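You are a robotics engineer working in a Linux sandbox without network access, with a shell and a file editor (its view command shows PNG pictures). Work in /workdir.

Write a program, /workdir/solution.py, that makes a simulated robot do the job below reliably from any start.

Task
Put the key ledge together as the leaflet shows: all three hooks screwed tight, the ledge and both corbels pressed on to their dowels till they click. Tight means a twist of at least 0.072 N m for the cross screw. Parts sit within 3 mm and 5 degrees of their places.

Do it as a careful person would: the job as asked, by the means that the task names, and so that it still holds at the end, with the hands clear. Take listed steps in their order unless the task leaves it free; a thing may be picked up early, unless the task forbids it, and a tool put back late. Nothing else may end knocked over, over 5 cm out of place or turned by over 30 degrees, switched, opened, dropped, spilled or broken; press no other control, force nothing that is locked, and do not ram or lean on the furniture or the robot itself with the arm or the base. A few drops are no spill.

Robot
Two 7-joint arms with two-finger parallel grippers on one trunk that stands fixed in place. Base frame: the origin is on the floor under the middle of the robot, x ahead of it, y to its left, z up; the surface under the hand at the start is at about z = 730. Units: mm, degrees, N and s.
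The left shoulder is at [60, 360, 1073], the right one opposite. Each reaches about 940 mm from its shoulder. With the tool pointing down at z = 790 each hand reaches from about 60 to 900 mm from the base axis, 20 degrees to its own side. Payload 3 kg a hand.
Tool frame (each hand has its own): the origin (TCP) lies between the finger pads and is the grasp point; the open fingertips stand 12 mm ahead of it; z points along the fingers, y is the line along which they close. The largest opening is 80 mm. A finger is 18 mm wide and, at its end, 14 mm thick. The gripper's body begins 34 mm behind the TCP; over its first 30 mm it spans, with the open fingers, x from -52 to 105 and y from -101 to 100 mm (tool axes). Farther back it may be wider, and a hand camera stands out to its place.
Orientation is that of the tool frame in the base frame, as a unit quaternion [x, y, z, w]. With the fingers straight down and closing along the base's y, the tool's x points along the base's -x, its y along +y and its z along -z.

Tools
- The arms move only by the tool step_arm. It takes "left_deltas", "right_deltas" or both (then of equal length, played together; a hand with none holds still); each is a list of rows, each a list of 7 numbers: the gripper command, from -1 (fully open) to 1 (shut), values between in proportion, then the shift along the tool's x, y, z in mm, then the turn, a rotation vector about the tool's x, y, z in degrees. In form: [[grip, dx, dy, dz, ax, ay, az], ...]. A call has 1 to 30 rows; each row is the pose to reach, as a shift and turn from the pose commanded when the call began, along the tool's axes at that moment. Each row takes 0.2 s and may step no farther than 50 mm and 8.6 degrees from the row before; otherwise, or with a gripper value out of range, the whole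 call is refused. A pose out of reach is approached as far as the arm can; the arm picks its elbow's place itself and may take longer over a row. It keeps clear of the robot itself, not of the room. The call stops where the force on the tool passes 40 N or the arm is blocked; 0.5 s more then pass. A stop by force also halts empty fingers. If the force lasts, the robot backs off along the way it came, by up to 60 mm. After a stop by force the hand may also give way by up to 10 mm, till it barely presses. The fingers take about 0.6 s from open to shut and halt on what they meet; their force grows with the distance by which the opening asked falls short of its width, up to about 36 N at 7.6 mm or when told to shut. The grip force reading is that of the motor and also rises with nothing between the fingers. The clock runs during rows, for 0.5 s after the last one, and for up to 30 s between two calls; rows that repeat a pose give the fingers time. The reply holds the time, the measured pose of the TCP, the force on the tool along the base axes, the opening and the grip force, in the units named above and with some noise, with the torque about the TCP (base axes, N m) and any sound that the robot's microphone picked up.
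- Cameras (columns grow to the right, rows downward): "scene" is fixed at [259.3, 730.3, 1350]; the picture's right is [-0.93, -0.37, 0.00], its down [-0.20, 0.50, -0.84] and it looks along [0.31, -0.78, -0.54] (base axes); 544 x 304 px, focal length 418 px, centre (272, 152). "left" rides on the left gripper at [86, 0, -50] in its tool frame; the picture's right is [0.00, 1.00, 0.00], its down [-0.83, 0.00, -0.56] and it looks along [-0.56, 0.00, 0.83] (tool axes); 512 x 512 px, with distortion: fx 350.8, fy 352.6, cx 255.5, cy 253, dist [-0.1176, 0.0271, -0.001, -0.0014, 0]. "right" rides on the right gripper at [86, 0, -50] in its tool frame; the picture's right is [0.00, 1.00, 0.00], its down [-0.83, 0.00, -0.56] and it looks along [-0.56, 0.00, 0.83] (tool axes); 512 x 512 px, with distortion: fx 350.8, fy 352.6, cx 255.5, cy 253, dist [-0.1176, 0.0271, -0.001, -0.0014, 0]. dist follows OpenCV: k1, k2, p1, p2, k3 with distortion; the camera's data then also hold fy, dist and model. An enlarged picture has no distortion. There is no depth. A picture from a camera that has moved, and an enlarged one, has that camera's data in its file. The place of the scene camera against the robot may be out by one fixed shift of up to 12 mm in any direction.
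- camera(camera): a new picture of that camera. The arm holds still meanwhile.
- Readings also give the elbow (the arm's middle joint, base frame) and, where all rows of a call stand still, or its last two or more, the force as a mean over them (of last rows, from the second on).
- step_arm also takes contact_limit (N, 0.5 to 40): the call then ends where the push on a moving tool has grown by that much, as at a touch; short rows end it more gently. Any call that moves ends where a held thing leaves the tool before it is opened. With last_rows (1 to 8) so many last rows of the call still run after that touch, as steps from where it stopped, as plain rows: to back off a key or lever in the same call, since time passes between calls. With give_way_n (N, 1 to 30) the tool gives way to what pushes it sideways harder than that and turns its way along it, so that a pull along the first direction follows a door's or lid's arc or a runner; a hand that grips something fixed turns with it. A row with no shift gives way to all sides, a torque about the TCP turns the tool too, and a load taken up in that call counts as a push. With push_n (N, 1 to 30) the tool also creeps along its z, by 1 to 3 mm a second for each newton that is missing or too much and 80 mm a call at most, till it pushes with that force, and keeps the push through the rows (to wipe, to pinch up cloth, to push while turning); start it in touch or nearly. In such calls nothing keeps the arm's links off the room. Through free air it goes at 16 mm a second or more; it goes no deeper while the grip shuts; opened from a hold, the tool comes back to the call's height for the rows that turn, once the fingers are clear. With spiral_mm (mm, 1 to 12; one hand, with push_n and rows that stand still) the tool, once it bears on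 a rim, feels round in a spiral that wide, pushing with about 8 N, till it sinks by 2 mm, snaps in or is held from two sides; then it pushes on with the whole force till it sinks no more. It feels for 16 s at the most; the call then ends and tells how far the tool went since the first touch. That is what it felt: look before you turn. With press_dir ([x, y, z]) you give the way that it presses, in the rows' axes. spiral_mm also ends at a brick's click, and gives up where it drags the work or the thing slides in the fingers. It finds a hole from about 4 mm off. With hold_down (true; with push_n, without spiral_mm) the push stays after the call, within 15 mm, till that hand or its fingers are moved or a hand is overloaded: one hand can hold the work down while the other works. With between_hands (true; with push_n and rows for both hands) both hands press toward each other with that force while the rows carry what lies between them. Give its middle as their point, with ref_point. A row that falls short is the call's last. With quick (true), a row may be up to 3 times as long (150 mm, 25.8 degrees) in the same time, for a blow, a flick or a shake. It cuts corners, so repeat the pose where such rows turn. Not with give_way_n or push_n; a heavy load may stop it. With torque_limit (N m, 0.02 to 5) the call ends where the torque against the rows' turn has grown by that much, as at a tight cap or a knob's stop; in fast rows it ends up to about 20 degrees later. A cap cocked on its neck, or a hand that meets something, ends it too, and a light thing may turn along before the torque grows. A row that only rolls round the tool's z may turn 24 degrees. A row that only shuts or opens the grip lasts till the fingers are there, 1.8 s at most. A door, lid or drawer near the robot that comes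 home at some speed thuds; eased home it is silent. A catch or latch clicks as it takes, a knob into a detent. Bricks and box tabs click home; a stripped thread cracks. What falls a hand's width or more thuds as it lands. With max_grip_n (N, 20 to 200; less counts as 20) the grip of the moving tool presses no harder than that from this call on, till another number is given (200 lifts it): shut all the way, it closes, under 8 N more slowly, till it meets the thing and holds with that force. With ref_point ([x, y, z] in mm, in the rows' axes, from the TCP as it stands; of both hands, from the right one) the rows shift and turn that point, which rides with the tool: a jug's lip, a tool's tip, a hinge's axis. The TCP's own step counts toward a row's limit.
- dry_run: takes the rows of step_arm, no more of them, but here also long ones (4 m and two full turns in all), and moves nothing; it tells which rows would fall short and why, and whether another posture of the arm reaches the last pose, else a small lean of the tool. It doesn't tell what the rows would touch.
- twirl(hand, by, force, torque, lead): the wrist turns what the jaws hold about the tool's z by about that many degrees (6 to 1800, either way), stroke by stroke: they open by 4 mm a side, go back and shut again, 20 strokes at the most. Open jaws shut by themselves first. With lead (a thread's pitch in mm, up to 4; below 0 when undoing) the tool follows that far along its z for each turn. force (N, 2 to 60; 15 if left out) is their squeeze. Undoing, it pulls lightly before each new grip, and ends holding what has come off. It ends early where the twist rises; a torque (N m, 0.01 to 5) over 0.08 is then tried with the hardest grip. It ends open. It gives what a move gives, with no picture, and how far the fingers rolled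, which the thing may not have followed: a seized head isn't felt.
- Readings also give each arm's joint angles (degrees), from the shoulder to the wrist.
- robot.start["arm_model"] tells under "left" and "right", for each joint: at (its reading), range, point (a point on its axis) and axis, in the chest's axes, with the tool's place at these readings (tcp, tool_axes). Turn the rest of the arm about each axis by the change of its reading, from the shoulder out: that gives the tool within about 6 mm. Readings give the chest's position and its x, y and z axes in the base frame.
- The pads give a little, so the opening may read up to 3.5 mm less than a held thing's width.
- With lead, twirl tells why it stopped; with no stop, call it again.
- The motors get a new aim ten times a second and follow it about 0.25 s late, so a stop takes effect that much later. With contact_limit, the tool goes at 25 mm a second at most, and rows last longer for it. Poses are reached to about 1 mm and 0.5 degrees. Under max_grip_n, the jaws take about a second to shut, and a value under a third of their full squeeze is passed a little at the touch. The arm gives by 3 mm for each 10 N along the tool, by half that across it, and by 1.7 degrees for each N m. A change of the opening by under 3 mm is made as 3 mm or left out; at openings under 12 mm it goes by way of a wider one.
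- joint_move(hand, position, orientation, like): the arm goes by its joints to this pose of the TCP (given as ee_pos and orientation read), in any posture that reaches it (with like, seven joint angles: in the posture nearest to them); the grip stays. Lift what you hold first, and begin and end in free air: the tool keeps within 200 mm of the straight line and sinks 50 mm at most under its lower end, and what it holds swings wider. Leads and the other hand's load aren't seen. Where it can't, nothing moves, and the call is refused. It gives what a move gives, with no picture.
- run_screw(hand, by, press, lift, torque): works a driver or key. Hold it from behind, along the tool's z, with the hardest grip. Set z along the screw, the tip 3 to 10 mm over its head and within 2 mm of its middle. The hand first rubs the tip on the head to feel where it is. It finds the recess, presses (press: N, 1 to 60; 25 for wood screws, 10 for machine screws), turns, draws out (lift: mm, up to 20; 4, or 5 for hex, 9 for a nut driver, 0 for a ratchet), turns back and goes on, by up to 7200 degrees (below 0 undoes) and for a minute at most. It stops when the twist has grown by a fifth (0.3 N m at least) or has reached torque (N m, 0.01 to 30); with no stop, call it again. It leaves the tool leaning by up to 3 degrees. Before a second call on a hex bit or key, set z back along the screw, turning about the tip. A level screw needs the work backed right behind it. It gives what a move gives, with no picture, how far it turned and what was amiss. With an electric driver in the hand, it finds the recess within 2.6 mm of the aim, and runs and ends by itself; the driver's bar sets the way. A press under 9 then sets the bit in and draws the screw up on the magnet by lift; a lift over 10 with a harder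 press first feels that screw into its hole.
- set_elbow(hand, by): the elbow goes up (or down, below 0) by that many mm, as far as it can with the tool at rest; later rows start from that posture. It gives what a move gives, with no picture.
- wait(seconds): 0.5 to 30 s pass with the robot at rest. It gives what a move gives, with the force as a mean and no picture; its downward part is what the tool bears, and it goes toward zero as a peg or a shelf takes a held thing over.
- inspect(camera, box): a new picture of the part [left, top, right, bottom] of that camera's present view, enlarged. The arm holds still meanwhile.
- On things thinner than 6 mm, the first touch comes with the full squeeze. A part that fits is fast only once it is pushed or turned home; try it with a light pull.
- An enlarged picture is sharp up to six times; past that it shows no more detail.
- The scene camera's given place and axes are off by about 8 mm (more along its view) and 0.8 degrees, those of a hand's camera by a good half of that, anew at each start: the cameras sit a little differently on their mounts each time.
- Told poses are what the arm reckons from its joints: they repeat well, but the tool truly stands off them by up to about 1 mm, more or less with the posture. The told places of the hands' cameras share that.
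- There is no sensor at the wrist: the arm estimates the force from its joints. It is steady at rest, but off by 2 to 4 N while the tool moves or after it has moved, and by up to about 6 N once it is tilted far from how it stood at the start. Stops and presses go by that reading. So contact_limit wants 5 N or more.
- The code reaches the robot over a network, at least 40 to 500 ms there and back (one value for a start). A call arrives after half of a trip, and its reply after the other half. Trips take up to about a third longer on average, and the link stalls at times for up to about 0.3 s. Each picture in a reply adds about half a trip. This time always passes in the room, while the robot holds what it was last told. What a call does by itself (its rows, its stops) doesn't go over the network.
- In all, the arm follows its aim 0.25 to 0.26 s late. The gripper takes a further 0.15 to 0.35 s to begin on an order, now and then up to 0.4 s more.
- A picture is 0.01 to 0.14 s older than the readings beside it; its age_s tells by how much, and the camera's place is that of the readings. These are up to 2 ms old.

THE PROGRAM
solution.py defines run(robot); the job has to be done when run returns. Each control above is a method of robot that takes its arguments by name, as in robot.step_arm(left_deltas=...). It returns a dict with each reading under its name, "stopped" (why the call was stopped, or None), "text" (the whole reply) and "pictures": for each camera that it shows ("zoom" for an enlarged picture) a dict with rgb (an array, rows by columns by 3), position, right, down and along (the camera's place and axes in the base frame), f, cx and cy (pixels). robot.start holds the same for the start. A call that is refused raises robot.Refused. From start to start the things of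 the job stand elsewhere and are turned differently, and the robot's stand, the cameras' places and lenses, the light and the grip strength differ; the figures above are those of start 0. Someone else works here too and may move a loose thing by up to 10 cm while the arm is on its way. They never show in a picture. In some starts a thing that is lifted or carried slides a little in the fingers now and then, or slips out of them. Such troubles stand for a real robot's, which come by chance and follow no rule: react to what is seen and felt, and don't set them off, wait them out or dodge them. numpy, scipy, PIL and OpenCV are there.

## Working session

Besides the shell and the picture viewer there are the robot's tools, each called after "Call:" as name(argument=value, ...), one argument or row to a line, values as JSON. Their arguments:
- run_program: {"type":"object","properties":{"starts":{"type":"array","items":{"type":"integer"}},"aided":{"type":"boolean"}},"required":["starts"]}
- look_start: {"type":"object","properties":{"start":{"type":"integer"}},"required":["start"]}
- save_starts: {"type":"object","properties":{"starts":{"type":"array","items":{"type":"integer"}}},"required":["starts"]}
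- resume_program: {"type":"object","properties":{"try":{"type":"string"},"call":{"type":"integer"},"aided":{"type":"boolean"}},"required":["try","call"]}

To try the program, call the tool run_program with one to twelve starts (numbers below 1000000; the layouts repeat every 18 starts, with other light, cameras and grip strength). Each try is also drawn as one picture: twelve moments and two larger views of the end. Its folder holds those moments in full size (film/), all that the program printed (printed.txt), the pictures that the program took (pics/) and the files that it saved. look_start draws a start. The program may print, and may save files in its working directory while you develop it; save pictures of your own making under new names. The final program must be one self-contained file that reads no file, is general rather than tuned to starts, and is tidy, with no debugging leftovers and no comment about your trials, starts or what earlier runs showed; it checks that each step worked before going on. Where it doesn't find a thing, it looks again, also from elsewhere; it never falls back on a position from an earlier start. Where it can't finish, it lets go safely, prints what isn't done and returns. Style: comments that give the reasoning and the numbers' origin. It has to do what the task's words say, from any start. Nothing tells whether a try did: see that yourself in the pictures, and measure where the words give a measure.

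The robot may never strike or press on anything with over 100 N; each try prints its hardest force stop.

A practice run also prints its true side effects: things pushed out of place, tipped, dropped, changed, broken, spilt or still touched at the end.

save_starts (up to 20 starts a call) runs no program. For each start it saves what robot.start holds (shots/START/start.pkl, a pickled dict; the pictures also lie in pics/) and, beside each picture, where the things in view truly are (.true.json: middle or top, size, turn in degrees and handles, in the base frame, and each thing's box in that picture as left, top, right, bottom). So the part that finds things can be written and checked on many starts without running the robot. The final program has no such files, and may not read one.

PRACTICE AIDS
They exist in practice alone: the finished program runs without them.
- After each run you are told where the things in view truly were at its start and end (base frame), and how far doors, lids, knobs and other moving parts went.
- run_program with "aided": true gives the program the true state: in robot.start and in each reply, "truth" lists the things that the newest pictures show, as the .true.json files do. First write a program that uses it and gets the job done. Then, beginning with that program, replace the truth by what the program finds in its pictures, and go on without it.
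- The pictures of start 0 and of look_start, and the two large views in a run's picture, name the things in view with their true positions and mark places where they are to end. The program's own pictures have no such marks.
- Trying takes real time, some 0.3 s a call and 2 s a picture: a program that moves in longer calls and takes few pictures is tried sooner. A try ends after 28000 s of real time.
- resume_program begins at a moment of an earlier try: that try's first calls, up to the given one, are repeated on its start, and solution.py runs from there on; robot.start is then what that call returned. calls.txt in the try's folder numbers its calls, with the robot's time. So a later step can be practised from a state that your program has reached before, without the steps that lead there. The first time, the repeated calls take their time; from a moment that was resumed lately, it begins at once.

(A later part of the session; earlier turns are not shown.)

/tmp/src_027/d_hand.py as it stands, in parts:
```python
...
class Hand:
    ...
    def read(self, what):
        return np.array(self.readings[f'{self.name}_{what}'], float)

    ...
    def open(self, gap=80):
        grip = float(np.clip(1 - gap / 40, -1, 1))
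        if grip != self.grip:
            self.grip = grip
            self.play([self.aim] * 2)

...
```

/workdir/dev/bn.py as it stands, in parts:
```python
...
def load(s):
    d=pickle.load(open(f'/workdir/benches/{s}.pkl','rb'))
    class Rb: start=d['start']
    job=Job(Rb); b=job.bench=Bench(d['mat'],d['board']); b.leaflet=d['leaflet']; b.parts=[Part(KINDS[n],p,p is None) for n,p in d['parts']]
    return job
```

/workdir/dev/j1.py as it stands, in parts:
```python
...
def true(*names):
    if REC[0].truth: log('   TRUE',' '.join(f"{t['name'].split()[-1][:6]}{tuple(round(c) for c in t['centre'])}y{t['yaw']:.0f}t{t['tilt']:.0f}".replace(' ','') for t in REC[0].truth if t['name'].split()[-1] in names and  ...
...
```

```bash
cd /workdir; cat src/j_job.py
```

```text
# -------------------------------------------------------------------- the job

SCREW_TORQUE = 0.15
PRESS_FORCE = 28     # push fits take 24 N at the most
MOST_STEPS, MOST_TURNS = 50, 7  # the job has 14 steps; the rest is for trying again
HANDLE_GRASP = frame((0, 0, DRIVER_BALANCE), rot(Y, -90))
BUTT_GRASP = frame((0, 0, DRIVER_BUTT + 33), rot(Z, 180))  # the butt rests against the palm

HOOK_SEATS = [frame((x, y, BOARD_TOP - POCKET_DEPTH)) for x, y in POCKETS]
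SCREW_SEATS = [frame(hole) for hole in SCREW_HOLES]
SEATS = {HOOKS: HOOK_SEATS, SCREWS: SCREW_SEATS, CORBELS: [frame((*seat, BOARD_TOP)) for seat in CORBEL_SEATS],
         LEDGES: [frame((*LEDGE_SEAT, BOARD_TOP))]}


def handover_pose(worker):
    """Of the screwdriver between the hands: its butt points up toward the hand that works it."""
    z = unit((0, -worker.side, -1))
    y = -worker.side * X
    return frame((520, -80 * worker.side, 890) - DRIVER_BALANCE * z, np.array([np.cross(y, z), y, z]).T)


def crookedness(tools, place, kind):
    """A push fit goes home only under a straight push: from an upright hand, midway between the dowels."""
    return (lean_of(tools) / 25) ** 2 + (np.linalg.norm((tools - place)[:, :2, 3], axis=1) / (kind.shape.size / 8)) ** 2


class Job(Porter):

    def __init__(self, robot):
        super().__init__(robot)
        self.tight = set()
        self.focus = None  # the part being worked on
        self.driver_home = None
        self.driver_out = False
        self.silent = {}   # parts that were pressed on without a click, and how often they were pressed again

    def parts(self, kind):
        return [part for part in self.bench.parts if part.kind is kind]

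    def on_seat(self, kind, seat):
        return next((part for part in self.parts(kind)
                     if part.seat is not None and np.linalg.norm((part.seat - seat)[:2, 3]) < 10), None)

    # ---- mounting

    def next_part(self, kind, turn):
        """A loose part and a free seat. Both are paired from left to right, which keeps the ways short."""
        loose = sorted((part for part in self.parts(kind) if part.seat is None and not part.lost),
                       key=lambda part: -part.pose[1, 3])
        seats = [seat for seat in SEATS[kind] if not self.on_seat(kind, seat)]
        if not loose:
            raise Trouble(f'no loose {kind.name} is in sight')
        return loose[turn % len(loose)], seats[turn % len(loose)]

    def bring(self, part, seat, hover):
        """Fetches a part and holds it near its seat, shifted by hover (board axes).
        Gives the hand, and the seat with the turn that suits it."""
        bench = self.bench
        self.focus = part

        def fuss(tools):
            """An upright hand sees the seat best and presses straightest. From
            behind a hook's curl the camera sees neither its plate nor its hole."""
            if part.kind in (CORBELS, LEDGES):
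                return crookedness(tools, bench.board @ seat, part.kind)
            return np.where(tools[:, :3, 0] @ bench.board[:3, 0] < 0, np.inf, (lean_of(tools) / 25) ** 2)

        hand = self.fetch(part, self.station(part, bench.board @ seat, fuss=fuss))
        seat = spun(seat, (inv(bench.board) @ hand.leg.target)[:3, 1])
        tool = lambda shift: bench.board @ shifted(seat, shift) @ inv(hand.hold)
        self.travel(hand, tool(hover + 20 * Z))
        views = []
        for stop in (hover, hover * Z):
            views.append(hand.picture())
            self.locate_board(views, apply(bench.board, seat[:3, 3]))
            self.measure_load(hand)
            if bench.relief(part).room(apply(tool(0 * Z), finger_points(hand.gap))) < -1 or lean_of(tool(0 * Z)) > 60:
                raise Trouble(f'the {part.kind.name} has slid too far in the fingers')
            hand.move(shifted(tool(stop), Z * max(hand.aim[2, 3] - tool(stop)[2, 3], 0)), tool(stop), step=12, settle=3)
        return hand, seat

    def lower(self, hand, target, start, end, step=0.7):
        """Lets the load down on its target from height start till it touches; gives its height then."""
        tool = target @ inv(hand.hold)
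        hand.move(shifted(tool, start * Z), step=8)
        hand.trim(tool)
        miss = hand.pose[:3, 3] - tool[:3, 3]
        hand.touch((end - start) * Z, 5, step)
        hand.call('wait', seconds=0.5)
        DEBUG('lowered', miss, hand.pose[:3, 3] - tool[:3, 3], hand.read('force'))
        return hand.pose[2, 3] - tool[2, 3]

    def misfit(self, hand, part, seat, slack):
        """The pose of a part against its seat, as the hand sees it from where it is and from a side."""
        bench = self.bench
        views, middle = [], apply(bench.board @ seat, part.shape.middle)
        swung = [(frame(middle, rot(Z, turn)) @ frame(-middle) @ hand.aim, turn) for turn in (75, -75, 50, -50, 25, -25)]
        swung = [tool for tool, turn in sorted(swung, key=lambda pair: hand.strain(pair[0]) - abs(pair[1]) / 15)]
        for tool in [None, *islice((tool for tool in swung if next(self.routes(hand, tool), None)), 1)]:
            if tool is not None:
                self.travel(hand, tool)
            self.locate_board([hand.picture()], middle)
            view = hand.zoom(apply(bench.board @ seat, part.shape.corners), 12)
            view.tool = inv(bench.board) @ view.tool  # the arm's error differs between the two
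            views.append(view)
        others = [(shape, inv(bench.board) @ pose) for shape, pose in bench.solids(part)]
        match = max((refine(views, part.shape, start, slack, reaches, others)
                     for start, reaches in ((seat, FINE[1:]), (shifted(seat, 2 * Z), (4,) + FINE))), key=lambda match: match.share)
        DEBUG('misfit', part.kind.name, (inv(seat) @ match.pose)[:3, 3], turn_vector(inv(seat) @ match.pose), match.share, view=views[-1], show=[(part.shape, match.pose)])
        part.pose, part.lost = bench.board @ match.pose, match.share < 0.6
        if part.lost:
            raise Trouble(f"the {part.kind.name} isn't at its seat")
        return inv(seat) @ match.pose

    def mount_hook(self, turn):
        """The pocket is only 0.6 mm larger than the hook all round. So the hook goes in tipped, its lowest
        corner about 2 mm from both walls; it is slid into the pocket's corner and then falls flat."""
        hook, seat = self.next_part(HOOKS, turn)
        side = np.copysign(1, hook.pose[1, 3])  # the hand leans toward its own shoulder
        corner, inward = np.array([-HOOK_END, side * HOOK_SIDE, 0]), np.array([1.7, -side * 1.4, 0])
        tipped = lambda share: seat @ frame(corner + share * inward, rot(Y, -6) @ rot(X, -side * 10)) @ frame(-corner)
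        hand, _ = self.bring(hook, tipped(1), 14 * Z)
        for share in (1, 1.9, 2.8):
            height = self.lower(hand, self.bench.board @ tipped(share), 6, -3)
            if height < 0.7 * POCKET_DEPTH:
                break
            hand.move(shifted(hand.aim, 3 * Z))
        hand.move(shifted(self.bench.board @ tipped(-0.9) @ inv(hand.hold), height * Z), step=1)
        self.release(hand, 45)
        misfit = self.misfit(hand, hook, seat, (2, 2, 2, 4, 4, 3))
        # With one end on the rim it would be tipped by 3.6 degrees.
        if misfit[2, 3] > 1.9 or angle(misfit[:3, 2], Z) > 1.8 or np.linalg.norm(misfit[:2, 3]) > 2:
            raise Trouble("the hook isn't down in its pocket")
        hook.seat = seat

    def hole_seen(self, hand, seat):
        """The seat of a screw as the hook's hole shows it, for the hook has some play in its pocket."""
        bench = self.bench
        hook = self.on_seat(HOOKS, seat @ frame(-HOOK_HOLE * np.linalg.inv(seat[:3, :3]) @ X))
        place = bench.place_of(hook)
        view = hand.zoom(apply(place, box_corners((-6, 24), (-9, 9), (0, HOOK_PLATE))), 8)
        others = [(hand.load.shape, view.tool @ hand.hold)] if hand.load else []
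        match = refine([view], HOOK, place, [1.5, 1.5, 0.5, 0.2, 0.2, 1], FINE[1:] + (0.4,), others)
        DEBUG('hole', (match.pose - place)[:3, 3], match.share, view=view, show=[(HOOK, match.pose)] + others)
        if match.share < 0.5:
            hook.pose, hook.seat = place, None
            raise Trouble('a hook has left its pocket')
        hole = (HOOK_HOLE, 0, HOOK_PLATE)
        return shifted(bench.board @ seat, apply(match.pose, hole) - apply(place, hole)), view

    def insert_screw(self, turn):
        screw, seat = self.next_part(SCREWS, turn)
        hand, seat = self.bring(screw, seat, (SCREW_DROP + 10) * Z)
        target, _ = self.hole_seen(hand, seat)
        for _ in range(5):
            if self.lower(hand, target, SCREW_DROP + 3, -4) < SCREW_DROP - 6:
                break
            # The tip stands on the plate. As both are at one height, one picture tells how far it is from the hole.
            self.measure_load(hand)
            hole, view = self.hole_seen(hand, seat)
            tip = apply(view.tool, hand.hold[:3, 3])
            seen = view.on_level(view.project(tip), hole[2, 3] + SCREW_DROP)[0]
            target = shifted(hole, (tip - seen) * (1, 1, 0))
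            DEBUG('tip', seen - hole[:3, 3])
            self.back_off(hand, 4)
        else:
            raise Trouble("the screw doesn't find its hole")
        self.release(hand, 45)
        misfit = self.misfit(hand, screw, seat, (1, 1, 2, 1, 1, 0.01))
        if np.linalg.norm(misfit[:2, 3]) > 3 or misfit[2, 3] > 4:
            raise Trouble("the screw isn't in its hole")
        screw.seat = seat

    def press(self, hand, force, way=24):
        hand.play([shifted(hand.aim, -k * Z) for k in range(1, way + 1)], contact_limit=force)

    def press_on(self, kind, turn):
        """Presses a corbel or the ledge on to its dowels till it clicks."""
        part, seat = self.next_part(kind, turn)
        # The ledge passes the corbels with 1 mm to spare, so it comes in from behind.
        hand, seat = self.bring(part, seat, (DOWEL_HEIGHT + 8) * Z + 14 * X * (kind is LEDGES))
        target, clicks = self.bench.board @ seat, hand.clicks
        height = lambda: (hand.pose @ hand.hold - target)[2, 3]
        if self.lower(hand, target, DOWEL_HEIGHT + 3, -1, 1.2) > DOWEL_HEIGHT / 2:
            self.press(hand, PRESS_FORCE / 2)  # the dowels' tapered ends draw the loose board into line
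            DEBUG('nudged', height())
        if height() > DOWEL_HEIGHT / 2:
            hand.play([hand.aim] * 3, push_n=PRESS_FORCE, spiral_mm=6, press_dir=list(hand.aim[:3, :3].T @ -Z))
            DEBUG('spiralled', height())
        if hand.clicks == clicks and height() > DOWEL_HEIGHT / 2:
            raise Trouble(f"the {kind.name} doesn't find its dowels")
        if hand.clicks == clicks:
            self.press(hand, PRESS_FORCE)
        DEBUG('pressed', (hand.pose @ hand.hold - target)[:3, 3], hand.read('force'), hand.clicks - clicks)
        self.release(hand, 45)
        if hand.clicks == clicks:
            misfit = self.misfit(hand, part, seat, (2, 2, 3, 2, 2, 2))
            if misfit[2, 3] > 4.5 or abs(misfit[0, 3]) > 3 or turn_between(misfit, frame()) > 4:
                raise Trouble(f"the {kind.name} isn't on its dowels")
            self.silent[part] = 0
        part.seat = seat

    def press_home(self, part, turn):
        """Takes a new, straight grip on a part that sits on its dowels without having clicked, and presses harder."""
        self.focus, place = part, self.bench.place_of(part)
        self.silent[part] += 1
        part.pose = place
        station = self.station(part, place, fuss=lambda tools: 4 * crookedness(tools, place, part.kind))
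        leg = self.leg = self.reachable(part, legs(part.kind, station, station, self.hands, list))
        hand, clicks = leg.hand, leg.hand.clicks
        if not self.grip(part, leg):
            raise Trouble(f"the {part.kind.name} isn't at its seat")
        try:
            self.press(hand, PRESS_FORCE + 3 * self.silent[part])
        finally:
            self.release(hand, 45)
        DEBUG('pressed home', hand.clicks - clicks)
        if hand.clicks > clicks:
            del self.silent[part]

    # ---- the screwdriver

    def hand_over(self, giver, taker, worker):
        """Passes the screwdriver between a hand that holds it by the side and the worker, which holds it from behind."""
        driver, place = giver.load, handover_pose(worker)
        grasp, giver_grasp = (BUTT_GRASP, HANDLE_GRASP) if taker is worker else (HANDLE_GRASP, BUTT_GRASP)
        self.park(taker)
        spin = spun(place, (place @ giver_grasp)[:3, 1] * np.sign(giver.hold[1, 1]))
        self.travel(giver, spin @ inv(giver.hold))
        self.measure_load(giver)
        giver.move(spin @ inv(giver.hold))
        taker.open()
        taker.move(place @ grasp @ frame(-160 * Z), place @ grasp @ frame(-70 * Z), settle=3)
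        pose = spun(giver.pose @ giver.hold, place[:3, 1])
        view = taker.zoom(apply(pose, DRIVER.corners))
        match = refine([view], DRIVER, pose, [2, 2, 2, 1, 1, 1], (4,) + FINE, giver.body)
        DEBUG('handover', (match.pose - pose)[:3, 3], angle(match.pose[:3, 2], pose[:3, 2]), match.share, view=view, show=[(DRIVER, match.pose)])
        if match.share < 0.45 or not giver.holding:
            raise Trouble("the screwdriver isn't seen in the other hand")
        pose = spun(match.pose, place[:3, 1])
        tool = pose @ grasp
        taker.move(tool @ frame(-40 * Z), step=15)
        taker.touch(40 * tool[:3, 2], 10, 4)
        DEBUG('taker at', (inv(tool) @ taker.pose)[:3, 3])
        taker.shut()
        taker.load, taker.leg = driver, giver.leg._replace(hand=taker, grasp=grasp, width=32)
        taker.hold = squared(inv(taker.pose) @ pose, grasp)
        DEBUG('taken', taker.gap, taker.read('force'), giver.read('force'))
        if not taker.holding:
            taker.load = None
            raise Trouble("the other hand didn't get the screwdriver")
        giver.open(60)
        giver.load = None
        giver.move(giver.aim @ frame(-110 * Z), step=25)
        self.park(giver)

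    def driving_pose(self, hand, tip, point, twist=0):
        """The upright tool pose that puts the bit's tip (tool frame) at a point. The camera
        looks from the side, where no hook hides the screw."""
        tool = min((frame(point - upright(yaw) @ tip, upright(yaw)) for yaw in (-90, 90)), key=hand.strain)
        return frame(point, rot(Z, twist)) @ frame(-point) @ tool

    def take_driver(self):
        """Has the screwdriver put into the hand that reaches all screws best, and gives that hand."""
        driver = self.focus = self.parts(DRIVERS)[0]
        holder = next((hand for hand in self.hands if hand.load is driver), None)
        self.driver_out = True
        if holder and holder.hold[2, 2] > 0.9:
            # Each stint of turning tips the handle a little farther between the pads; a new grip sets it straight.
            if np.linalg.norm(apply(holder.hold, DRIVER_TIP * Z)[:2]) > 4.5:
                self.hand_over(holder, self.other(holder), holder)
                self.hand_over(self.other(holder), holder, holder)
            return holder
        heads = [apply(self.bench.board, seat[:3, 3]) + SCREW_LENGTH * Z for seat in SCREW_SEATS]
        tip = (DRIVER_TIP - BUTT_GRASP[2, 3]) * Z
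        # The right hand picks the screwdriver up, so the left gets it with less ado.
        worker = min(self.hands, key=lambda hand: (hand is self.right) * 1.0 + max(
            hand.strain(self.driving_pose(hand, tip, head + 20 * Z)) for head in heads))
        giver = self.other(worker)
        if not holder:
            if driver.lost:
                raise Trouble("the screwdriver isn't in sight")
            if self.driver_home is None:
                self.driver_home = driver.pose
            place = handover_pose(worker)
            across = (place @ HANDLE_GRASP)[:3, :3]
            goal = Station(DRIVERS, [place], self.hands, self.bench.relief(driver), lambda tools: np.where(
                np.einsum('nij,ij->n', tools[:, :3, :3], across) > 1 + 2 * np.cos(np.radians(11)), 0, np.inf))
            goal.costs[self.hands.index(worker)] = np.inf
            holder = self.fetch(driver, goal)
        self.hand_over(holder, worker, worker)
        return worker

    def aim_driver(self, hand, seat, twist):
        """Sets the tip 8.5 mm over a seated screw's head; the head stands up to 5 mm higher."""
        bench = self.bench
        tip = lambda: apply(hand.hold, DRIVER_TIP * Z)
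        over = lambda place, height, twist=0: self.driving_pose(
            hand, tip(), place[:3, 3] + Z * (SCREW_DROP + 4 + height), twist)
        self.travel(hand, over(bench.board @ seat, 45))
        self.measure_load(hand)
        self.locate_board([hand.picture()], apply(bench.board, seat[:3, 3]))
        hand.move(over(bench.board @ seat, 45), over(bench.board @ seat, 24), step=15, settle=3)
        place, view = self.hole_seen(hand, seat)
        hook = bench.board @ frame(seat[:3, 3] + (-HOOK_HOLE, 0, SCREW_DROP - HOOK_PLATE))
        match = max((refine([view], SCREW, shifted(place, -sunk * Z), [0.5, 0.5, 1.5, 0.5, 0.5, 0.01], FINE[2:] + (0.3,),
                            [(HOOK, hook), (BOARD, bench.board), (DRIVER, view.tool @ hand.hold)])
                     for sunk in (0, 2.5, 5)), key=lambda match: match.share)
        DEBUG('head', (match.pose - place)[:3, 3], match.share, 'tip', tip(), view=view, show=[(SCREW, match.pose)])
        if match.share < 0.5:
            screw = self.on_seat(SCREWS, seat)
            screw.pose, screw.seat, screw.lost = place, None, True
            raise Trouble('a screw has left its hole')
        tool = over(place, 8.5, twist)
        hand.move(over(place, 24, twist), tool, step=8)
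        hand.trim(tool)

    def tighten(self, turn):
        """A screw takes six turns, and one stint of run_screw makes about two. Each stint
        starts at another angle, as the bit is slow to find the recess from some."""
        n = next(n for n in range(len(SCREW_SEATS)) if n not in self.tight)
        for stint in range(9):
            hand = self.take_driver()
            self.make_way(hand)
            self.aim_driver(hand, SCREW_SEATS[n], 22 * (stint % 3))
            reply = hand.call('run_screw', hand=hand.name, by=7200, press=10, lift=4, torque=SCREW_TORQUE)
            hand.aim = hand.pose
            tip = apply(inv(self.bench.board @ SCREW_SEATS[n]) @ hand.pose @ hand.hold, DRIVER_TIP * Z)
            DEBUG('driven', tip, attitude(hand.pose))
            hand.move(shifted(hand.aim, 30 * Z), step=6)
            hand.raise_elbow()
            # The twist must have risen with the head down on the plate; the bit then ends 2 mm over the plate.
            if 'twist has' in reply['text'] and tip[2] < SCREW_DROP + 4:
                self.tight.add(n)
                return
            if reply['stopped']:
                DEBUG('odd stop', reply['stopped'])
        raise Trouble("the screw doesn't get tight")

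    def return_driver(self, turn):
        driver = self.focus = self.parts(DRIVERS)[0]
        home = self.driver_home
        hand = next((hand for hand in self.hands if hand.load is driver), None)
        if hand and hand.hold[2, 2] > 0.9:
            self.hand_over(hand, self.other(hand), hand)
            hand = self.other(hand)
        if hand:
            self.set_down(hand, home)
        elif driver.lost:
            raise Trouble("the screwdriver isn't in sight")
        at_home = lambda: np.linalg.norm((driver.pose - home)[:3, 3]) < 20 and angle(driver.pose[:3, 2], home[:3, 2]) < 12
        if not at_home():
            hand = self.fetch(driver, self.station(driver, home))
            self.put(hand, hand.leg.target)
        if hand:
            match = self.sight(hand, driver, driver.pose, [4, 4, 1.5, 3, 3, 4])
            driver.pose, driver.lost = match.pose, match.share < 0.5
        if driver.lost or not at_home():
            raise Trouble("the screwdriver isn't back in its place")
        self.driver_out = False

    # ---- the order of things

    def to_do(self):
        """What is left, in the leaflet's order, as pairs of words and the step that does one piece of it."""
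        if self.bench is None or not self.bench.parts:
            return [('find the kit and put it together', lambda turn: self.survey())]
        loose = lambda kind: sum(part.seat is None for part in self.parts(kind))
        steps = [(loose(HOOKS), f'set {loose(HOOKS)} hook(s) into the pockets', self.mount_hook),
                 (loose(SCREWS), f'put {loose(SCREWS)} screw(s) in', self.insert_screw),
                 (len(self.tight) < 3, f'tighten {3 - len(self.tight)} screw(s)', self.tighten),
                 *((tries < 3, f'press a {part.kind.name} home', partial(self.press_home, part))
                   for part, tries in self.silent.items()),
                 (loose(CORBELS), f'press {loose(CORBELS)} corbel(s) on', partial(self.press_on, CORBELS)),
                 (loose(LEDGES), 'press the ledge on', partial(self.press_on, LEDGES))]
        steps = [(words, step) for left, words, step in steps if left]
        if self.driver_out:
            steps.insert(int(bool(steps) and steps[0][1] == self.tighten), ('put the screwdriver back', self.return_driver))
        return steps

    def free_hands(self):
        """Gets the hands away from the work, and puts back what they hold but for the screwdriver."""
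        for hand in self.hands:
            hand.aim = hand.pose
            part = hand.load
            if part and not hand.holding:
                part.pose, part.lost, hand.load = hand.pose @ hand.hold, True, None
            if not hand.load and hand.gap < 70:
                hand.open(max(hand.gap, hand.leg.width if hand.leg else 0) + 8)
            if hand.pose[2, 3] < self.bench.mat[2, 3] + 130:
                with suppress(Trouble):
                    self.back_off(hand, 30 if hand.load else 60)
                hand.aim = hand.pose
        for hand in self.hands:
            if hand.load and hand.load.kind is not DRIVERS:
                self.set_down(hand, hand.leg.source)

    def recover(self, turn):
        """Frees the hands and looks at the bench again."""
        self.free_hands()
        for part in self.bench.parts:
            if (part.lost or part is self.focus) and part.pose is not None and all(hand.load is not part for hand in self.hands):
                self.look_round(part)
        if any(part.lost for part in self.bench.parts):
            self.look_everywhere(turn)
        for screw, seat in product(self.parts(SCREWS), SCREW_SEATS):  # it may have fallen into its hole
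            if (screw.seat is None and not screw.lost and not self.on_seat(SCREWS, seat) and screw.pose[2, 2] > 0.95
                    and np.linalg.norm((screw.pose - self.bench.board @ seat)[:3, 3]) < 4):
                screw.seat = seat

    def work(self):
        """Does step after step. After a trouble it looks round and tries again, in another way if there is one."""
        turn = 0
        for _ in range(MOST_STEPS):
            if turn > MOST_TURNS or not self.to_do():
                break
            try:
                if turn and self.bench and self.bench.parts:
                    self.recover(turn)
                self.leg = None
                self.to_do()[0][1](turn)
                turn, self.failed = 0, []
                DEBUG('DONE', self.to_do()[0][0] if self.to_do() else 'all')
            except Exception as trouble:
                print(f'Trouble: {trouble}.')
                DEBUG('TROUBLE', trouble, trouble=trouble)
                turn += 1
                if self.leg and not (isinstance(trouble, Slip) and turn < 3):  # a slip is seldom the grasp's fault
                    self.failed.append(self.leg)

    def clear_away(self):
        """Leaves the hands empty and clear of the work, whether the job is done or not."""
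        if self.bench is None:
            return
        for _ in range(3):
            with suppress(Exception):
                self.free_hands()
                if any(hand.load for hand in self.hands):
                    self.return_driver(0)
                for hand in self.hands:
                    self.park(hand)
                return


def run(robot):
    job = Job(robot)
    job.work()
    job.clear_away()
    left = [words for words, _ in job.to_do()] + [f'no click was heard from a {part.kind.name}' for part in job.silent]
    print('Not done: ' + '; '.join(left) + '.' if left else 'The key ledge is put together.')
```

```bash
cd /workdir; cat dev/j1.py dev/rec.py dev/x2.py dev/x4.py dev/mk.sh dev/fl.py dev/bn.py
```

```text
START=int(os.getcwd().split('start')[-1].split('_')[0]) if 'start' in os.getcwd() else -1
REC=[None]
def fmt(x):
    if isinstance(x,(float,np.floating)): return f'{x:.2f}'
    if isinstance(x,tuple): return ' '.join(map(fmt,x))
    return str(x)
def DEBUG(*a,view=None,show=(),trouble=None):
    if view is not None: dump(str(a[0]).replace(' ','_'),view,show)
    log(f't{REC[0].t:.0f}',*map(fmt,a),f'#{dump.n}' if view is not None else '')
    if trouble is not None and not isinstance(trouble,Trouble): log('BUG',traceback.format_exc())
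    if a[0] in ('DONE','TROUBLE'): true('hook','screw','corbel','ledge','screwdriver','board')
def true(*names):
    if REC[0].truth: log('   TRUE',' '.join(f"{t['name'].split()[-1][:6]}{tuple(round(c) for c in t['centre'])}y{t['yaw']:.0f}t{t['tilt']:.0f}".replace(' ','') for t in REC[0].truth if t['name'].split()[-1] in names and t['name']!='work board'))
SEEKS=[]; plain_seek=Scout.seek
def seek(self,views,near=None):
    b=self.bench
    if any(p.lost for p in b.parts) and (SEEKS or near is not None or REC[0].t>200):
        SEEKS.append(dict(t=REC[0].t,views=[vpack(v) for v in views],near=near,mat=b.mat,board=b.board,leaflet=b.leaflet,truth=REC[0].truth,parts=[(p.kind.name,p.pose,p.lost,p.seat) for p in b.parts]))
        pickle.dump(SEEKS,open('seeks.pkl','wb'))
    return plain_seek(self,views,near)
Scout.seek=seek
plain_run=run


# ---- dev only
import pickle, time, traceback, os
np.set_printoptions(suppress=True, precision=2, linewidth=170)
LOG = []
REPLAY = None  # (tape file, calls)
LIMIT, CPU_LIMIT = 600, 400  # seconds of real and of processor time for a test
T0 = time.time()
def log(*a):
    with open('log.txt', 'a') as f: f.write(f'{time.time()-T0:5.0f} ' + ' '.join(str(x) for x in a) + '\n')
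class TimeUp(BaseException): pass
def time_up(*a): raise TimeUp()
def pack(r):
    return {**r, 'pictures': {k: {**p, 'rgb': cv2.imencode('.png', p['rgb'])[1]} for k, p in (r.get('pictures') or {}).items()}}
def unpack(r):
    return {**r, 'pictures': {k: {**p, 'rgb': p['rgb'] if p['rgb'].ndim == 3 else cv2.imdecode(p['rgb'], 1)} for k, p in (r.get('pictures') or {}).items()}}
def vpack(v):
    d = dict(v.__dict__); d.pop('tones'); d['rgb'] = cv2.imencode('.png', v.rgb)[1]; return d
class Recorder:
    def __init__(s, robot):
        s.robot, s.start, s.Refused, s.tape, s.old = robot, robot.start, robot.Refused, [], []
        if REPLAY:
            s.start, old = pickle.load(open(REPLAY[0], 'rb')); s.old = old[:REPLAY[1]]
        s.truth = s.start.get('truth'); s.t = 0
    def __getattr__(s, name):
        def f(**kw):
            n = len(s.tape)
            if n < len(s.old) and s.old[n][0] != name:
                if name in ('step_arm', 'dry_run'):
                    log('replay: extra', name, n); return dict([r for m, k, r in s.tape if m == name and not isinstance(r, str)][-1])
                while n < len(s.old) and s.old[n][0] in ('step_arm', 'dry_run'): log('replay: skipped', n + 1); s.tape.append(s.old[n]); n += 1
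            if n < len(s.old):
                if s.old[n][0] != name: raise RuntimeError(f'replay differs at {n+1}: {s.old[n][0]} vs {name}')
                r = s.old[n][2]
                if isinstance(r, str): s.tape.append(s.old[n]); raise s.Refused(r)
                if n + 1 == len(s.old): log('---- live from here')
            else:
                try: r = getattr(s.robot, name)(**kw)
                except s.robot.Refused as e:
                    s.tape.append((name, kw, str(e))); log('REFUSED', name, e); raise
            s.tape.append((name, kw, r if n < len(s.old) else pack(r)))
            if r.get('truth'): s.truth = r['truth']
            s.t = r.get('time') or s.t
            extra = [l for l in r['text'].split('\n') if not l.startswith(('time:', 'left_', 'right_', 'chest ', 'truth', 'taken')) and 'joints allow' not in l and 'every row is in reach' not in l and 'cy of its own' not in l]
            extra = [l for l in extra if l]
            if extra and name not in ('camera', 'inspect'): log(f'  [{len(s.tape)} {name} t={r.get("time")}]', ' | '.join(extra)[:500].replace("; the commanded pose now lies on the row's line, as far along as the tool got", ''))
            return unpack(r)
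        return f
def dump(name, view, items, others=()):
    im = np.ascontiguousarray(view.rgb[:, :, ::-1]).copy()
    for shape, pose in items:
        p, t = view.visible(shape, pose, view.fingers + list(others))
        if len(p):
            for u in view.project(apply(pose, p)):
                cv2.circle(im, (int(round(u[0] * 16)), int(round(u[1] * 16))), 12, (0, 255, 0), -1, cv2.LINE_AA, 4)
    dump.n = getattr(dump, 'n', 0) + 1
    cv2.imwrite(f'd{dump.n:03d}_{name}.jpg', im)
def recorded(main):
    def run(robot):
        import signal, threading
        guard = threading.Timer(LIMIT + 200, os._exit, [3]); guard.daemon = True; guard.start()
        try:
            signal.signal(signal.SIGALRM, time_up); signal.signal(signal.SIGPROF, time_up)
            signal.setitimer(signal.ITIMER_REAL, LIMIT); signal.setitimer(signal.ITIMER_PROF, CPU_LIMIT)
        except ValueError: log('no signals')
        rec = Recorder(robot)
        try: main(rec)
        except (Exception, TimeUp): log(traceback.format_exc()); print(traceback.format_exc()[-200:])
        signal.setitimer(signal.ITIMER_REAL, 0); signal.setitimer(signal.ITIMER_PROF, 0); guard.cancel()
        log('end; robot time', rec.t, 'cpu', round(time.process_time()))
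        pickle.dump((rec.start, rec.tape), open('tape.pkl', 'wb'))
    return run
LIMIT,CPU_LIMIT=3600,900
def main(robot):
    REC[0]=robot; plain_run(robot)
run=recorded(main)
LIMIT,CPU_LIMIT=1250,600
PLAN={0:[(LEDGES,112,0),(LEDGES,66,0),(LEDGES,95,0)],1:[(LEDGES,100,0),(LEDGES,75,0)],2:[(LEDGES,85,0),(LEDGES,52,0)],
      3:[(LEDGES,60,0),(LEDGES,105,0)],5:[(LEDGES,72,0),(LEDGES,90,0)],9:[(LEDGES,90,0),(LEDGES,57,0)],
      6:[(SCREWS,-72,60),(SCREWS,-85,-70),(SCREWS,-30,45),(DRIVERS,-40,0)],8:[(HOOKS,-75,40),(SCREWS,-70,-60),(SCREWS,-95,-100),(SCREWS,-165,30)],
      10:[(SCREWS,-68,100),(SCREWS,-10,-50),(SCREWS,-100,-50),(DRIVERS,-90,-100)],11:[(HOOKS,-30,50),(HOOKS,-100,-60),(SCREWS,-66,0),(SCREWS,-150,-90)],
      14:[(SCREWS,-75,0),(SCREWS,-75,120),(SCREWS,-140,-40),(DRIVERS,0,-150)],15:[(CORBELS,-70,100),(CORBELS,-20,-100),(HOOKS,-62,-30),(SCREWS,-80,-120)]}
def main(robot):
    REC[0]=robot; job=Job(robot); drops=list(PLAN[START]); kinds={d[0] for d in drops}; skew=[[90,45,60,30,75,0][START%6]]
    job.survey()
    for h in job.hands:
        if START%2==(h is job.left):
            job.make_way(h); job.travel(h,frame((600,h.side*100,950),upright(80))); DEBUG('before unwind',h.read('joint angles')); h.unwind(h.ease); DEBUG('after',h.read('joint angles'),h.pose[:3,3])
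    plain_travel=job.travel
    def travel(hand,goal):
        part=hand.load; d=next((d for d in drops if part and d[0] is part.kind and hand.leg.last and job.leg is not None),None)
        if d is None: return plain_travel(hand,goal)
        drops.remove(d); b=job.bench; now=apply(hand.aim@hand.hold,part.shape.middle); want=apply(b.mat,(d[1],d[2],0))
        at=shifted(hand.aim,(want-now)*(1,1,0)); 
        if part.kind is LEDGES:
            hgt=job.level_for(hand,[goal]); at[2,3]=hgt; hand.move(shifted(hand.aim,Z*(hgt-hand.aim[2,3])),step=30)
            hand.move(shifted(at,4*X)); hand.grip=0.2; hand.play([shifted(at,-k*X) for k in (0,0,6,12)])
        else:
            at[2,3]=job.level_for(hand,[at]); plain_travel(hand,at); hand.grip=-0.3; hand.play([shifted(at,k*X) for k in (0,0,5,10)])
        hand.grip=1.0; hand.move(shifted(hand.aim,40*Z)); hand.readings[hand.name+'_finger_gap']=0; DEBUG('LAB dropped',part.kind.name,d[1:])
        force[0]=part.kind is SCREWS and len([x for x in drops if x[0] is SCREWS])==0
        raise Slip('lab')
    job.travel=travel; force=[False]; plain_reach=job.reachable
    def reachable(part,*offers):
        if force[0] and len(offers)==2 and abs(part.pose[2,2])<0.5:
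            force[0]=False; DEBUG('LAB forced rough',skew[0])
            offers=[(l for l in offers[1] if abs(np.degrees(np.arcsin(abs(l.grasp[2,1])))-skew[0])<9)]+[offers[0]]
        return plain_reach(part,*offers)
    job.reachable=reachable; plain_todo=job.to_do
    def to_do():
        keep=['corbel','ledge'] if LEDGES in kinds else ['hook(s)','screw(s) in']+['corbel']*(CORBELS in kinds)+['back']
        steps=[s for s in plain_todo() if any(w in s[0] for w in keep)]
        if not steps and any(d[0] is DRIVERS for d in drops): return [('driver',lambda turn: job.take_driver())]
        return steps
    job.to_do=to_do; job.work(); job.clear_away(); print([w for w,_ in to_do()])
run=recorded(main)
#!/bin/bash
cd /workdir; cat src/[a-z]_*.py dev/rec.py "$@" > solution.py; python3 -c "import solution"
exec(open('/workdir/dev/bn.py').read())
def vun(d):
    v=View.__new__(View); v.__dict__.update(d); v.rgb=cv2.imdecode(d['rgb'],1); v.tones=cv2.GaussianBlur(16*np.sqrt(v.rgb.astype(np.float32)+4),(0,0),0.7); return v
if '-v' in sys.argv: DEBUG=lambda *a,**k: print(*[round(float(x),2) if isinstance(x,(float,np.floating)) else x for x in a])
if __name__=='__main__':
  out=pickle.load(open(sys.argv[1],'rb')); rng=np.random.default_rng(0)
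  for o in out:
    if not o["parts"][0][2] and not (o["t"]>2000 and "rv_" in sys.argv[1]): continue
    views=[vun(d) for d in o['views']]; b=Bench(o['mat'],o['board']); b.leaflet=o['leaflet']
    for n,p,l,s in o['parts']: b.parts.append(Part(KINDS[n],p,l)); b.parts[-1].seat=s
    L=b.parts[0]; L.lost=True; t0=time.time()
    m=find_ledge(views,b.board,b.solids())
    print(round(o['t']),len(views),'found',apply(m.pose,LEDGE.middle),m.pose[2,:3],round(heading(m.pose[:,1]),1),round(m.share,2),m.length,[(t['centre'],t['yaw'],t['tilt']) for t in o['truth'] if t['name']=='ledge'],round(time.time()-t0,1))
import glob,pickle,sys,time
last=[None]
def DEBUG(*a,**k): last[0]=a
exec(''.join(open(f).read() for f in sorted(glob.glob('/workdir/src/[a-z]_*.py'))))
np.set_printoptions(suppress=True,precision=1,linewidth=200)
KINDS={k.name:k for k in (HOOKS,SCREWS,CORBELS,LEDGES,DRIVERS)}
def load(s):
    d=pickle.load(open(f'/workdir/benches/{s}.pkl','rb'))
    class Rb: start=d['start']
    job=Job(Rb); b=job.bench=Bench(d['mat'],d['board']); b.leaflet=d['leaflet']; b.parts=[Part(KINDS[n],p,p is None) for n,p in d['parts']]
    return job
```

```bash
cd /workdir; for s in 0 1 2 3 5 9; do echo "== $s"; timeout 250 python3 dev/fl.py runs/027_start$s/seeks.pkl 2>&1 | cut -c1-220 | head -4; done; python3 - <<'E'
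import json,glob
f=sorted(glob.glob('/workdir/shots/0/*.true.json')+glob.glob('/workdir/shots/0/pics/*.true.json'))
print(f)
for t in json.load(open(f[-1])) if f else []:
    print(t if isinstance(t,str) else {k:t[k] for k in t if k in('name','centre','size','top')})
E
```

```text
== 0
386 6 found [795.4 -36.  755.6] [ 0.9 -0.   0.4] 89.8 0.58 5184.0 [([800.0, -36.0, 751.0], -91.0, 118)] 10.2
464 14 found [791.1 -35.9 756.3] [0.9 0.  0.5] 91.1 0.78 8124.0 [([800.0, -36.0, 751.0], -91.0, 118)] 18.2
519 6 found [797.7 -35.9 754.3] [ 0.9 -0.   0.4] 89.4 0.6 4868.0 [([800.0, -36.0, 751.0], -91.0, 118)] 9.7
565 3 found [758.6 -38.7 784.8] [0.7 0.  0.7] 88.9 0.5 1504.0 [([800.0, -36.0, 751.0], -91.0, 118)] 3.6
== 1
548 6 found [765.4  68.2 757.8] [ 0.9 -0.   0.3] 90.2 0.58 4200.0 [([766.0, 67.0, 766.0], -90.0, 57)] 12.0
623 14 found [765.6  68.2 764. ] [0.9 0.  0.5] 90.2 0.69 7720.0 [([766.0, 67.0, 766.0], -90.0, 57)] 23.6
686 6 found [766.1  68.7 757.1] [ 0.9 -0.   0.3] 89.8 0.56 4428.0 [([766.0, 67.0, 766.0], -90.0, 57)] 11.0
769 14 found [766.2  67.1 756.9] [1.  0.  0.3] 90.1 0.64 7220.0 [([766.0, 67.0, 766.0], -90.0, 57)] 25.0
== 2
339 6 found [729.8  16.8 772.5] [0. 0. 1.] 90.1 0.96 4304.0 [([730.0, 17.0, 772.0], -90.0, 0)] 12.3
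412 6 found [736.2  17.  768.4] [0.9 0.  0.3] 90.0 0.89 5024.0 [([738.0, 17.0, 762.0], -90.0, 96)] 10.8
462 6 found [738.3  17.1 762. ] [-1.   0.  -0.1] 89.9 0.92 6328.0 [([738.0, 17.0, 762.0], -90.0, 96)] 12.4
522 6 found [738.4  16.9 761.9] [-1.   0.  -0.1] 89.9 0.92 6704.0 [([738.0, 17.0, 762.0], -90.0, 96)] 11.8
== 3
283 6 found [791.2  67.6 758.3] [-0.9 -0.   0.4] 90.4 0.83 4720.0 [([791.0, 68.0, 758.0], -90.0, 69)] 12.3
339 6 found [790.9  67.6 759.1] [-0.9 -0.   0.4] 90.5 0.84 4928.0 [([791.0, 68.0, 758.0], -90.0, 69)] 12.5
396 6 found [790.9  67.6 758.5] [-0.9 -0.   0.4] 90.5 0.83 5144.0 [([791.0, 68.0, 758.0], -90.0, 69)] 12.1
452 6 found [791.1  67.6 758.2] [-0.9 -0.   0.4] 90.5 0.84 5128.0 [([791.0, 68.0, 758.0], -90.0, 69)] 12.5
== 5
376 6 found [719.6 -82.9 772.9] [-0.  0.  1.] 90.1 0.87 3528.0 [([719.0, -83.0, 772.0], -90.0, 0)] 9.7
452 6 found [736.2 -82.6 772.6] [-0.  0.  1.] 90.5 0.81 4668.0 [([736.0, -83.0, 772.0], -89.0, 0)] 10.8
== 9
Still running in the background as job /tmp/bash_jobs.1000/e25fa640f444 (pid 15721).
```

```bash
cd /workdir; cat /tmp/bash_jobs.1000/e25fa640f444/stdout | tail -30; kill -- -$(cat /tmp/bash_jobs.1000/e25fa640f444/pid); ps aux --sort=-%cpu | head -5
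```

```text
== 0
386 6 found [795.4 -36.  755.6] [ 0.9 -0.   0.4] 89.8 0.58 5184.0 [([800.0, -36.0, 751.0], -91.0, 118)] 10.2
464 14 found [791.1 -35.9 756.3] [0.9 0.  0.5] 91.1 0.78 8124.0 [([800.0, -36.0, 751.0], -91.0, 118)] 18.2
519 6 found [797.7 -35.9 754.3] [ 0.9 -0.   0.4] 89.4 0.6 4868.0 [([800.0, -36.0, 751.0], -91.0, 118)] 9.7
565 3 found [758.6 -38.7 784.8] [0.7 0.  0.7] 88.9 0.5 1504.0 [([800.0, -36.0, 751.0], -91.0, 118)] 3.6
== 1
548 6 found [765.4  68.2 757.8] [ 0.9 -0.   0.3] 90.2 0.58 4200.0 [([766.0, 67.0, 766.0], -90.0, 57)] 12.0
623 14 found [765.6  68.2 764. ] [0.9 0.  0.5] 90.2 0.69 7720.0 [([766.0, 67.0, 766.0], -90.0, 57)] 23.6
686 6 found [766.1  68.7 757.1] [ 0.9 -0.   0.3] 89.8 0.56 4428.0 [([766.0, 67.0, 766.0], -90.0, 57)] 11.0
769 14 found [766.2  67.1 756.9] [1.  0.  0.3] 90.1 0.64 7220.0 [([766.0, 67.0, 766.0], -90.0, 57)] 25.0
== 2
339 6 found [729.8  16.8 772.5] [0. 0. 1.] 90.1 0.96 4304.0 [([730.0, 17.0, 772.0], -90.0, 0)] 12.3
412 6 found [736.2  17.  768.4] [0.9 0.  0.3] 90.0 0.89 5024.0 [([738.0, 17.0, 762.0], -90.0, 96)] 10.8
462 6 found [738.3  17.1 762. ] [-1.   0.  -0.1] 89.9 0.92 6328.0 [([738.0, 17.0, 762.0], -90.0, 96)] 12.4
522 6 found [738.4  16.9 761.9] [-1.   0.  -0.1] 89.9 0.92 6704.0 [([738.0, 17.0, 762.0], -90.0, 96)] 11.8
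== 3
283 6 found [791.2  67.6 758.3] [-0.9 -0.   0.4] 90.4 0.83 4720.0 [([791.0, 68.0, 758.0], -90.0, 69)] 12.3
339 6 found [790.9  67.6 759.1] [-0.9 -0.   0.4] 90.5 0.84 4928.0 [([791.0, 68.0, 758.0], -90.0, 69)] 12.5
396 6 found [790.9  67.6 758.5] [-0.9 -0.   0.4] 90.5 0.83 5144.0 [([791.0, 68.0, 758.0], -90.0, 69)] 12.1
452 6 found [791.1  67.6 758.2] [-0.9 -0.   0.4] 90.5 0.84 5128.0 [([791.0, 68.0, 758.0], -90.0, 69)] 12.5
== 5
376 6 found [719.6 -82.9 772.9] [-0.  0.  1.] 90.1 0.87 3528.0 [([719.0, -83.0, 772.0], -90.0, 0)] 9.7
452 6 found [736.2 -82.6 772.6] [-0.  0.  1.] 90.5 0.81 4668.0 [([736.0, -83.0, 772.0], -89.0, 0)] 10.8
== 9
USER       PID %CPU %MEM    VSZ   RSS TTY      STAT START   TIME COMMAND
root        48  0.8  0.0      0     0 ?        S    Dec24   8:33 [kswapd0]
root      9986  0.3  0.0      0     0 ?        I    Dec24   0:53 [kdamond.0]
```

```bash
cd /workdir; cat > /tmp/v1.py <<'E'
exec(open('/workdir/dev/fl.py').read().split("if '-v'")[0])
rows=[]
for s,k in ((0,0),(1,0),(2,1),(9,0)):
    out=[o for o in pickle.load(open(f'runs/027_start{s}/seeks.pkl','rb')) if o['parts'][0][2]]
    print(s,[(round(o['t']),len(o['views']),[(t['centre'],t['tilt']) for t in o['truth'] if t['name']=='ledge']) for o in out][:3])
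    o=out[k]; ims=[cv2.imdecode(d['rgb'],1)[:,:,::-1] for d in o['views']]
    rows.append(np.hstack([ims[min(i,len(ims)-1)] for i in (1,2,5)]))
cv2.imwrite('/tmp/m.png',cv2.resize(np.vstack(rows),None,fx=0.8,fy=0.8,interpolation=cv2.INTER_AREA))
E
timeout 100 python3 /tmp/v1.py; python3 - <<'E'
import json,glob
f=sorted(glob.glob('/workdir/shots/*/*.true.json')+glob.glob('/workdir/shots/*/pics/*.true.json'))
print(f[:3])
d=json.load(open([x for x in f if 'scene' in x][0]))
for t in (d if isinstance(d,list) else d.get('things',d)): print({k:t[k] for k in t if k in('name','centre','size','top')})
E
```

```text
0 [(386, 6, [([800.0, -36.0, 751.0], 118)]), (464, 14, [([800.0, -36.0, 751.0], 118)]), (519, 6, [([800.0, -36.0, 751.0], 118)])]
1 [(548, 6, [([766.0, 67.0, 766.0], 57)]), (623, 14, [([766.0, 67.0, 766.0], 57)]), (686, 6, [([766.0, 67.0, 766.0], 57)])]
2 [(339, 6, [([730.0, 17.0, 772.0], 0)]), (412, 6, [([738.0, 17.0, 762.0], 96)]), (462, 6, [([738.0, 17.0, 762.0], 96)])]
9 [(321, 6, [([816.0, -83.0, 766.0], 57)]), (377, 6, [([816.0, -83.0, 766.0], 57)]), (427, 6, [([816.0, -83.0, 766.0], 57)])]
['/workdir/shots/0/pics/000_left.true.json', '/workdir/shots/0/pics/000_right.true.json', '/workdir/shots/0/pics/000_scene.true.json']
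{'name': 'key hook', 'centre': [478.0, 96.0, 757.0], 'size': [18.0, 48.0, 40.0]}
{'name': 'key hook', 'centre': [504.0, 221.0, 758.0], 'size': [18.0, 48.0, 40.0]}
{'name': 'key hook', 'centre': [499.0, 48.0, 758.0], 'size': [18.0, 48.0, 40.0]}
{'name': 'cross screw', 'centre': [594.0, 254.0, 749.0], 'size': [9.0, 9.0, 22.0]}
{'name': 'ledge', 'centre': [765.0, -33.0, 772.0], 'size': [420.0, 16.0, 68.0]}
{'name': 'cross screw', 'centre': [554.0, -62.0, 749.0], 'size': [9.0, 9.0, 22.0]}
{'name': 'corbel', 'centre': [701.0, 232.0, 765.0], 'size': [20.0, 60.0, 54.0]}
{'name': 'corbel', 'centre': [743.0, 293.0, 765.0], 'size': [20.0, 60.0, 54.0]}
{'name': 'cross screw', 'centre': [494.0, -161.0, 749.0], 'size': [9.0, 9.0, 22.0]}
{'name': 'cross screwdriver', 'centre': [640.0, -323.0, 753.0], 'size': [204.0, 34.0, 31.0]}
{'name': 'back board', 'centre': [645.0, -33.0, 753.0], 'size': [400.0, 120.0, 31.0]}
{'name': 'blue work board', 'centre': [640.0, -33.0, 741.0], 'size': [680.0, 310.0, 22.0]}
{'name': 'leaflet', 'centre': [927.0, -114.0, 863.0], 'size': [420.0, 193.0, 265.0]}
```

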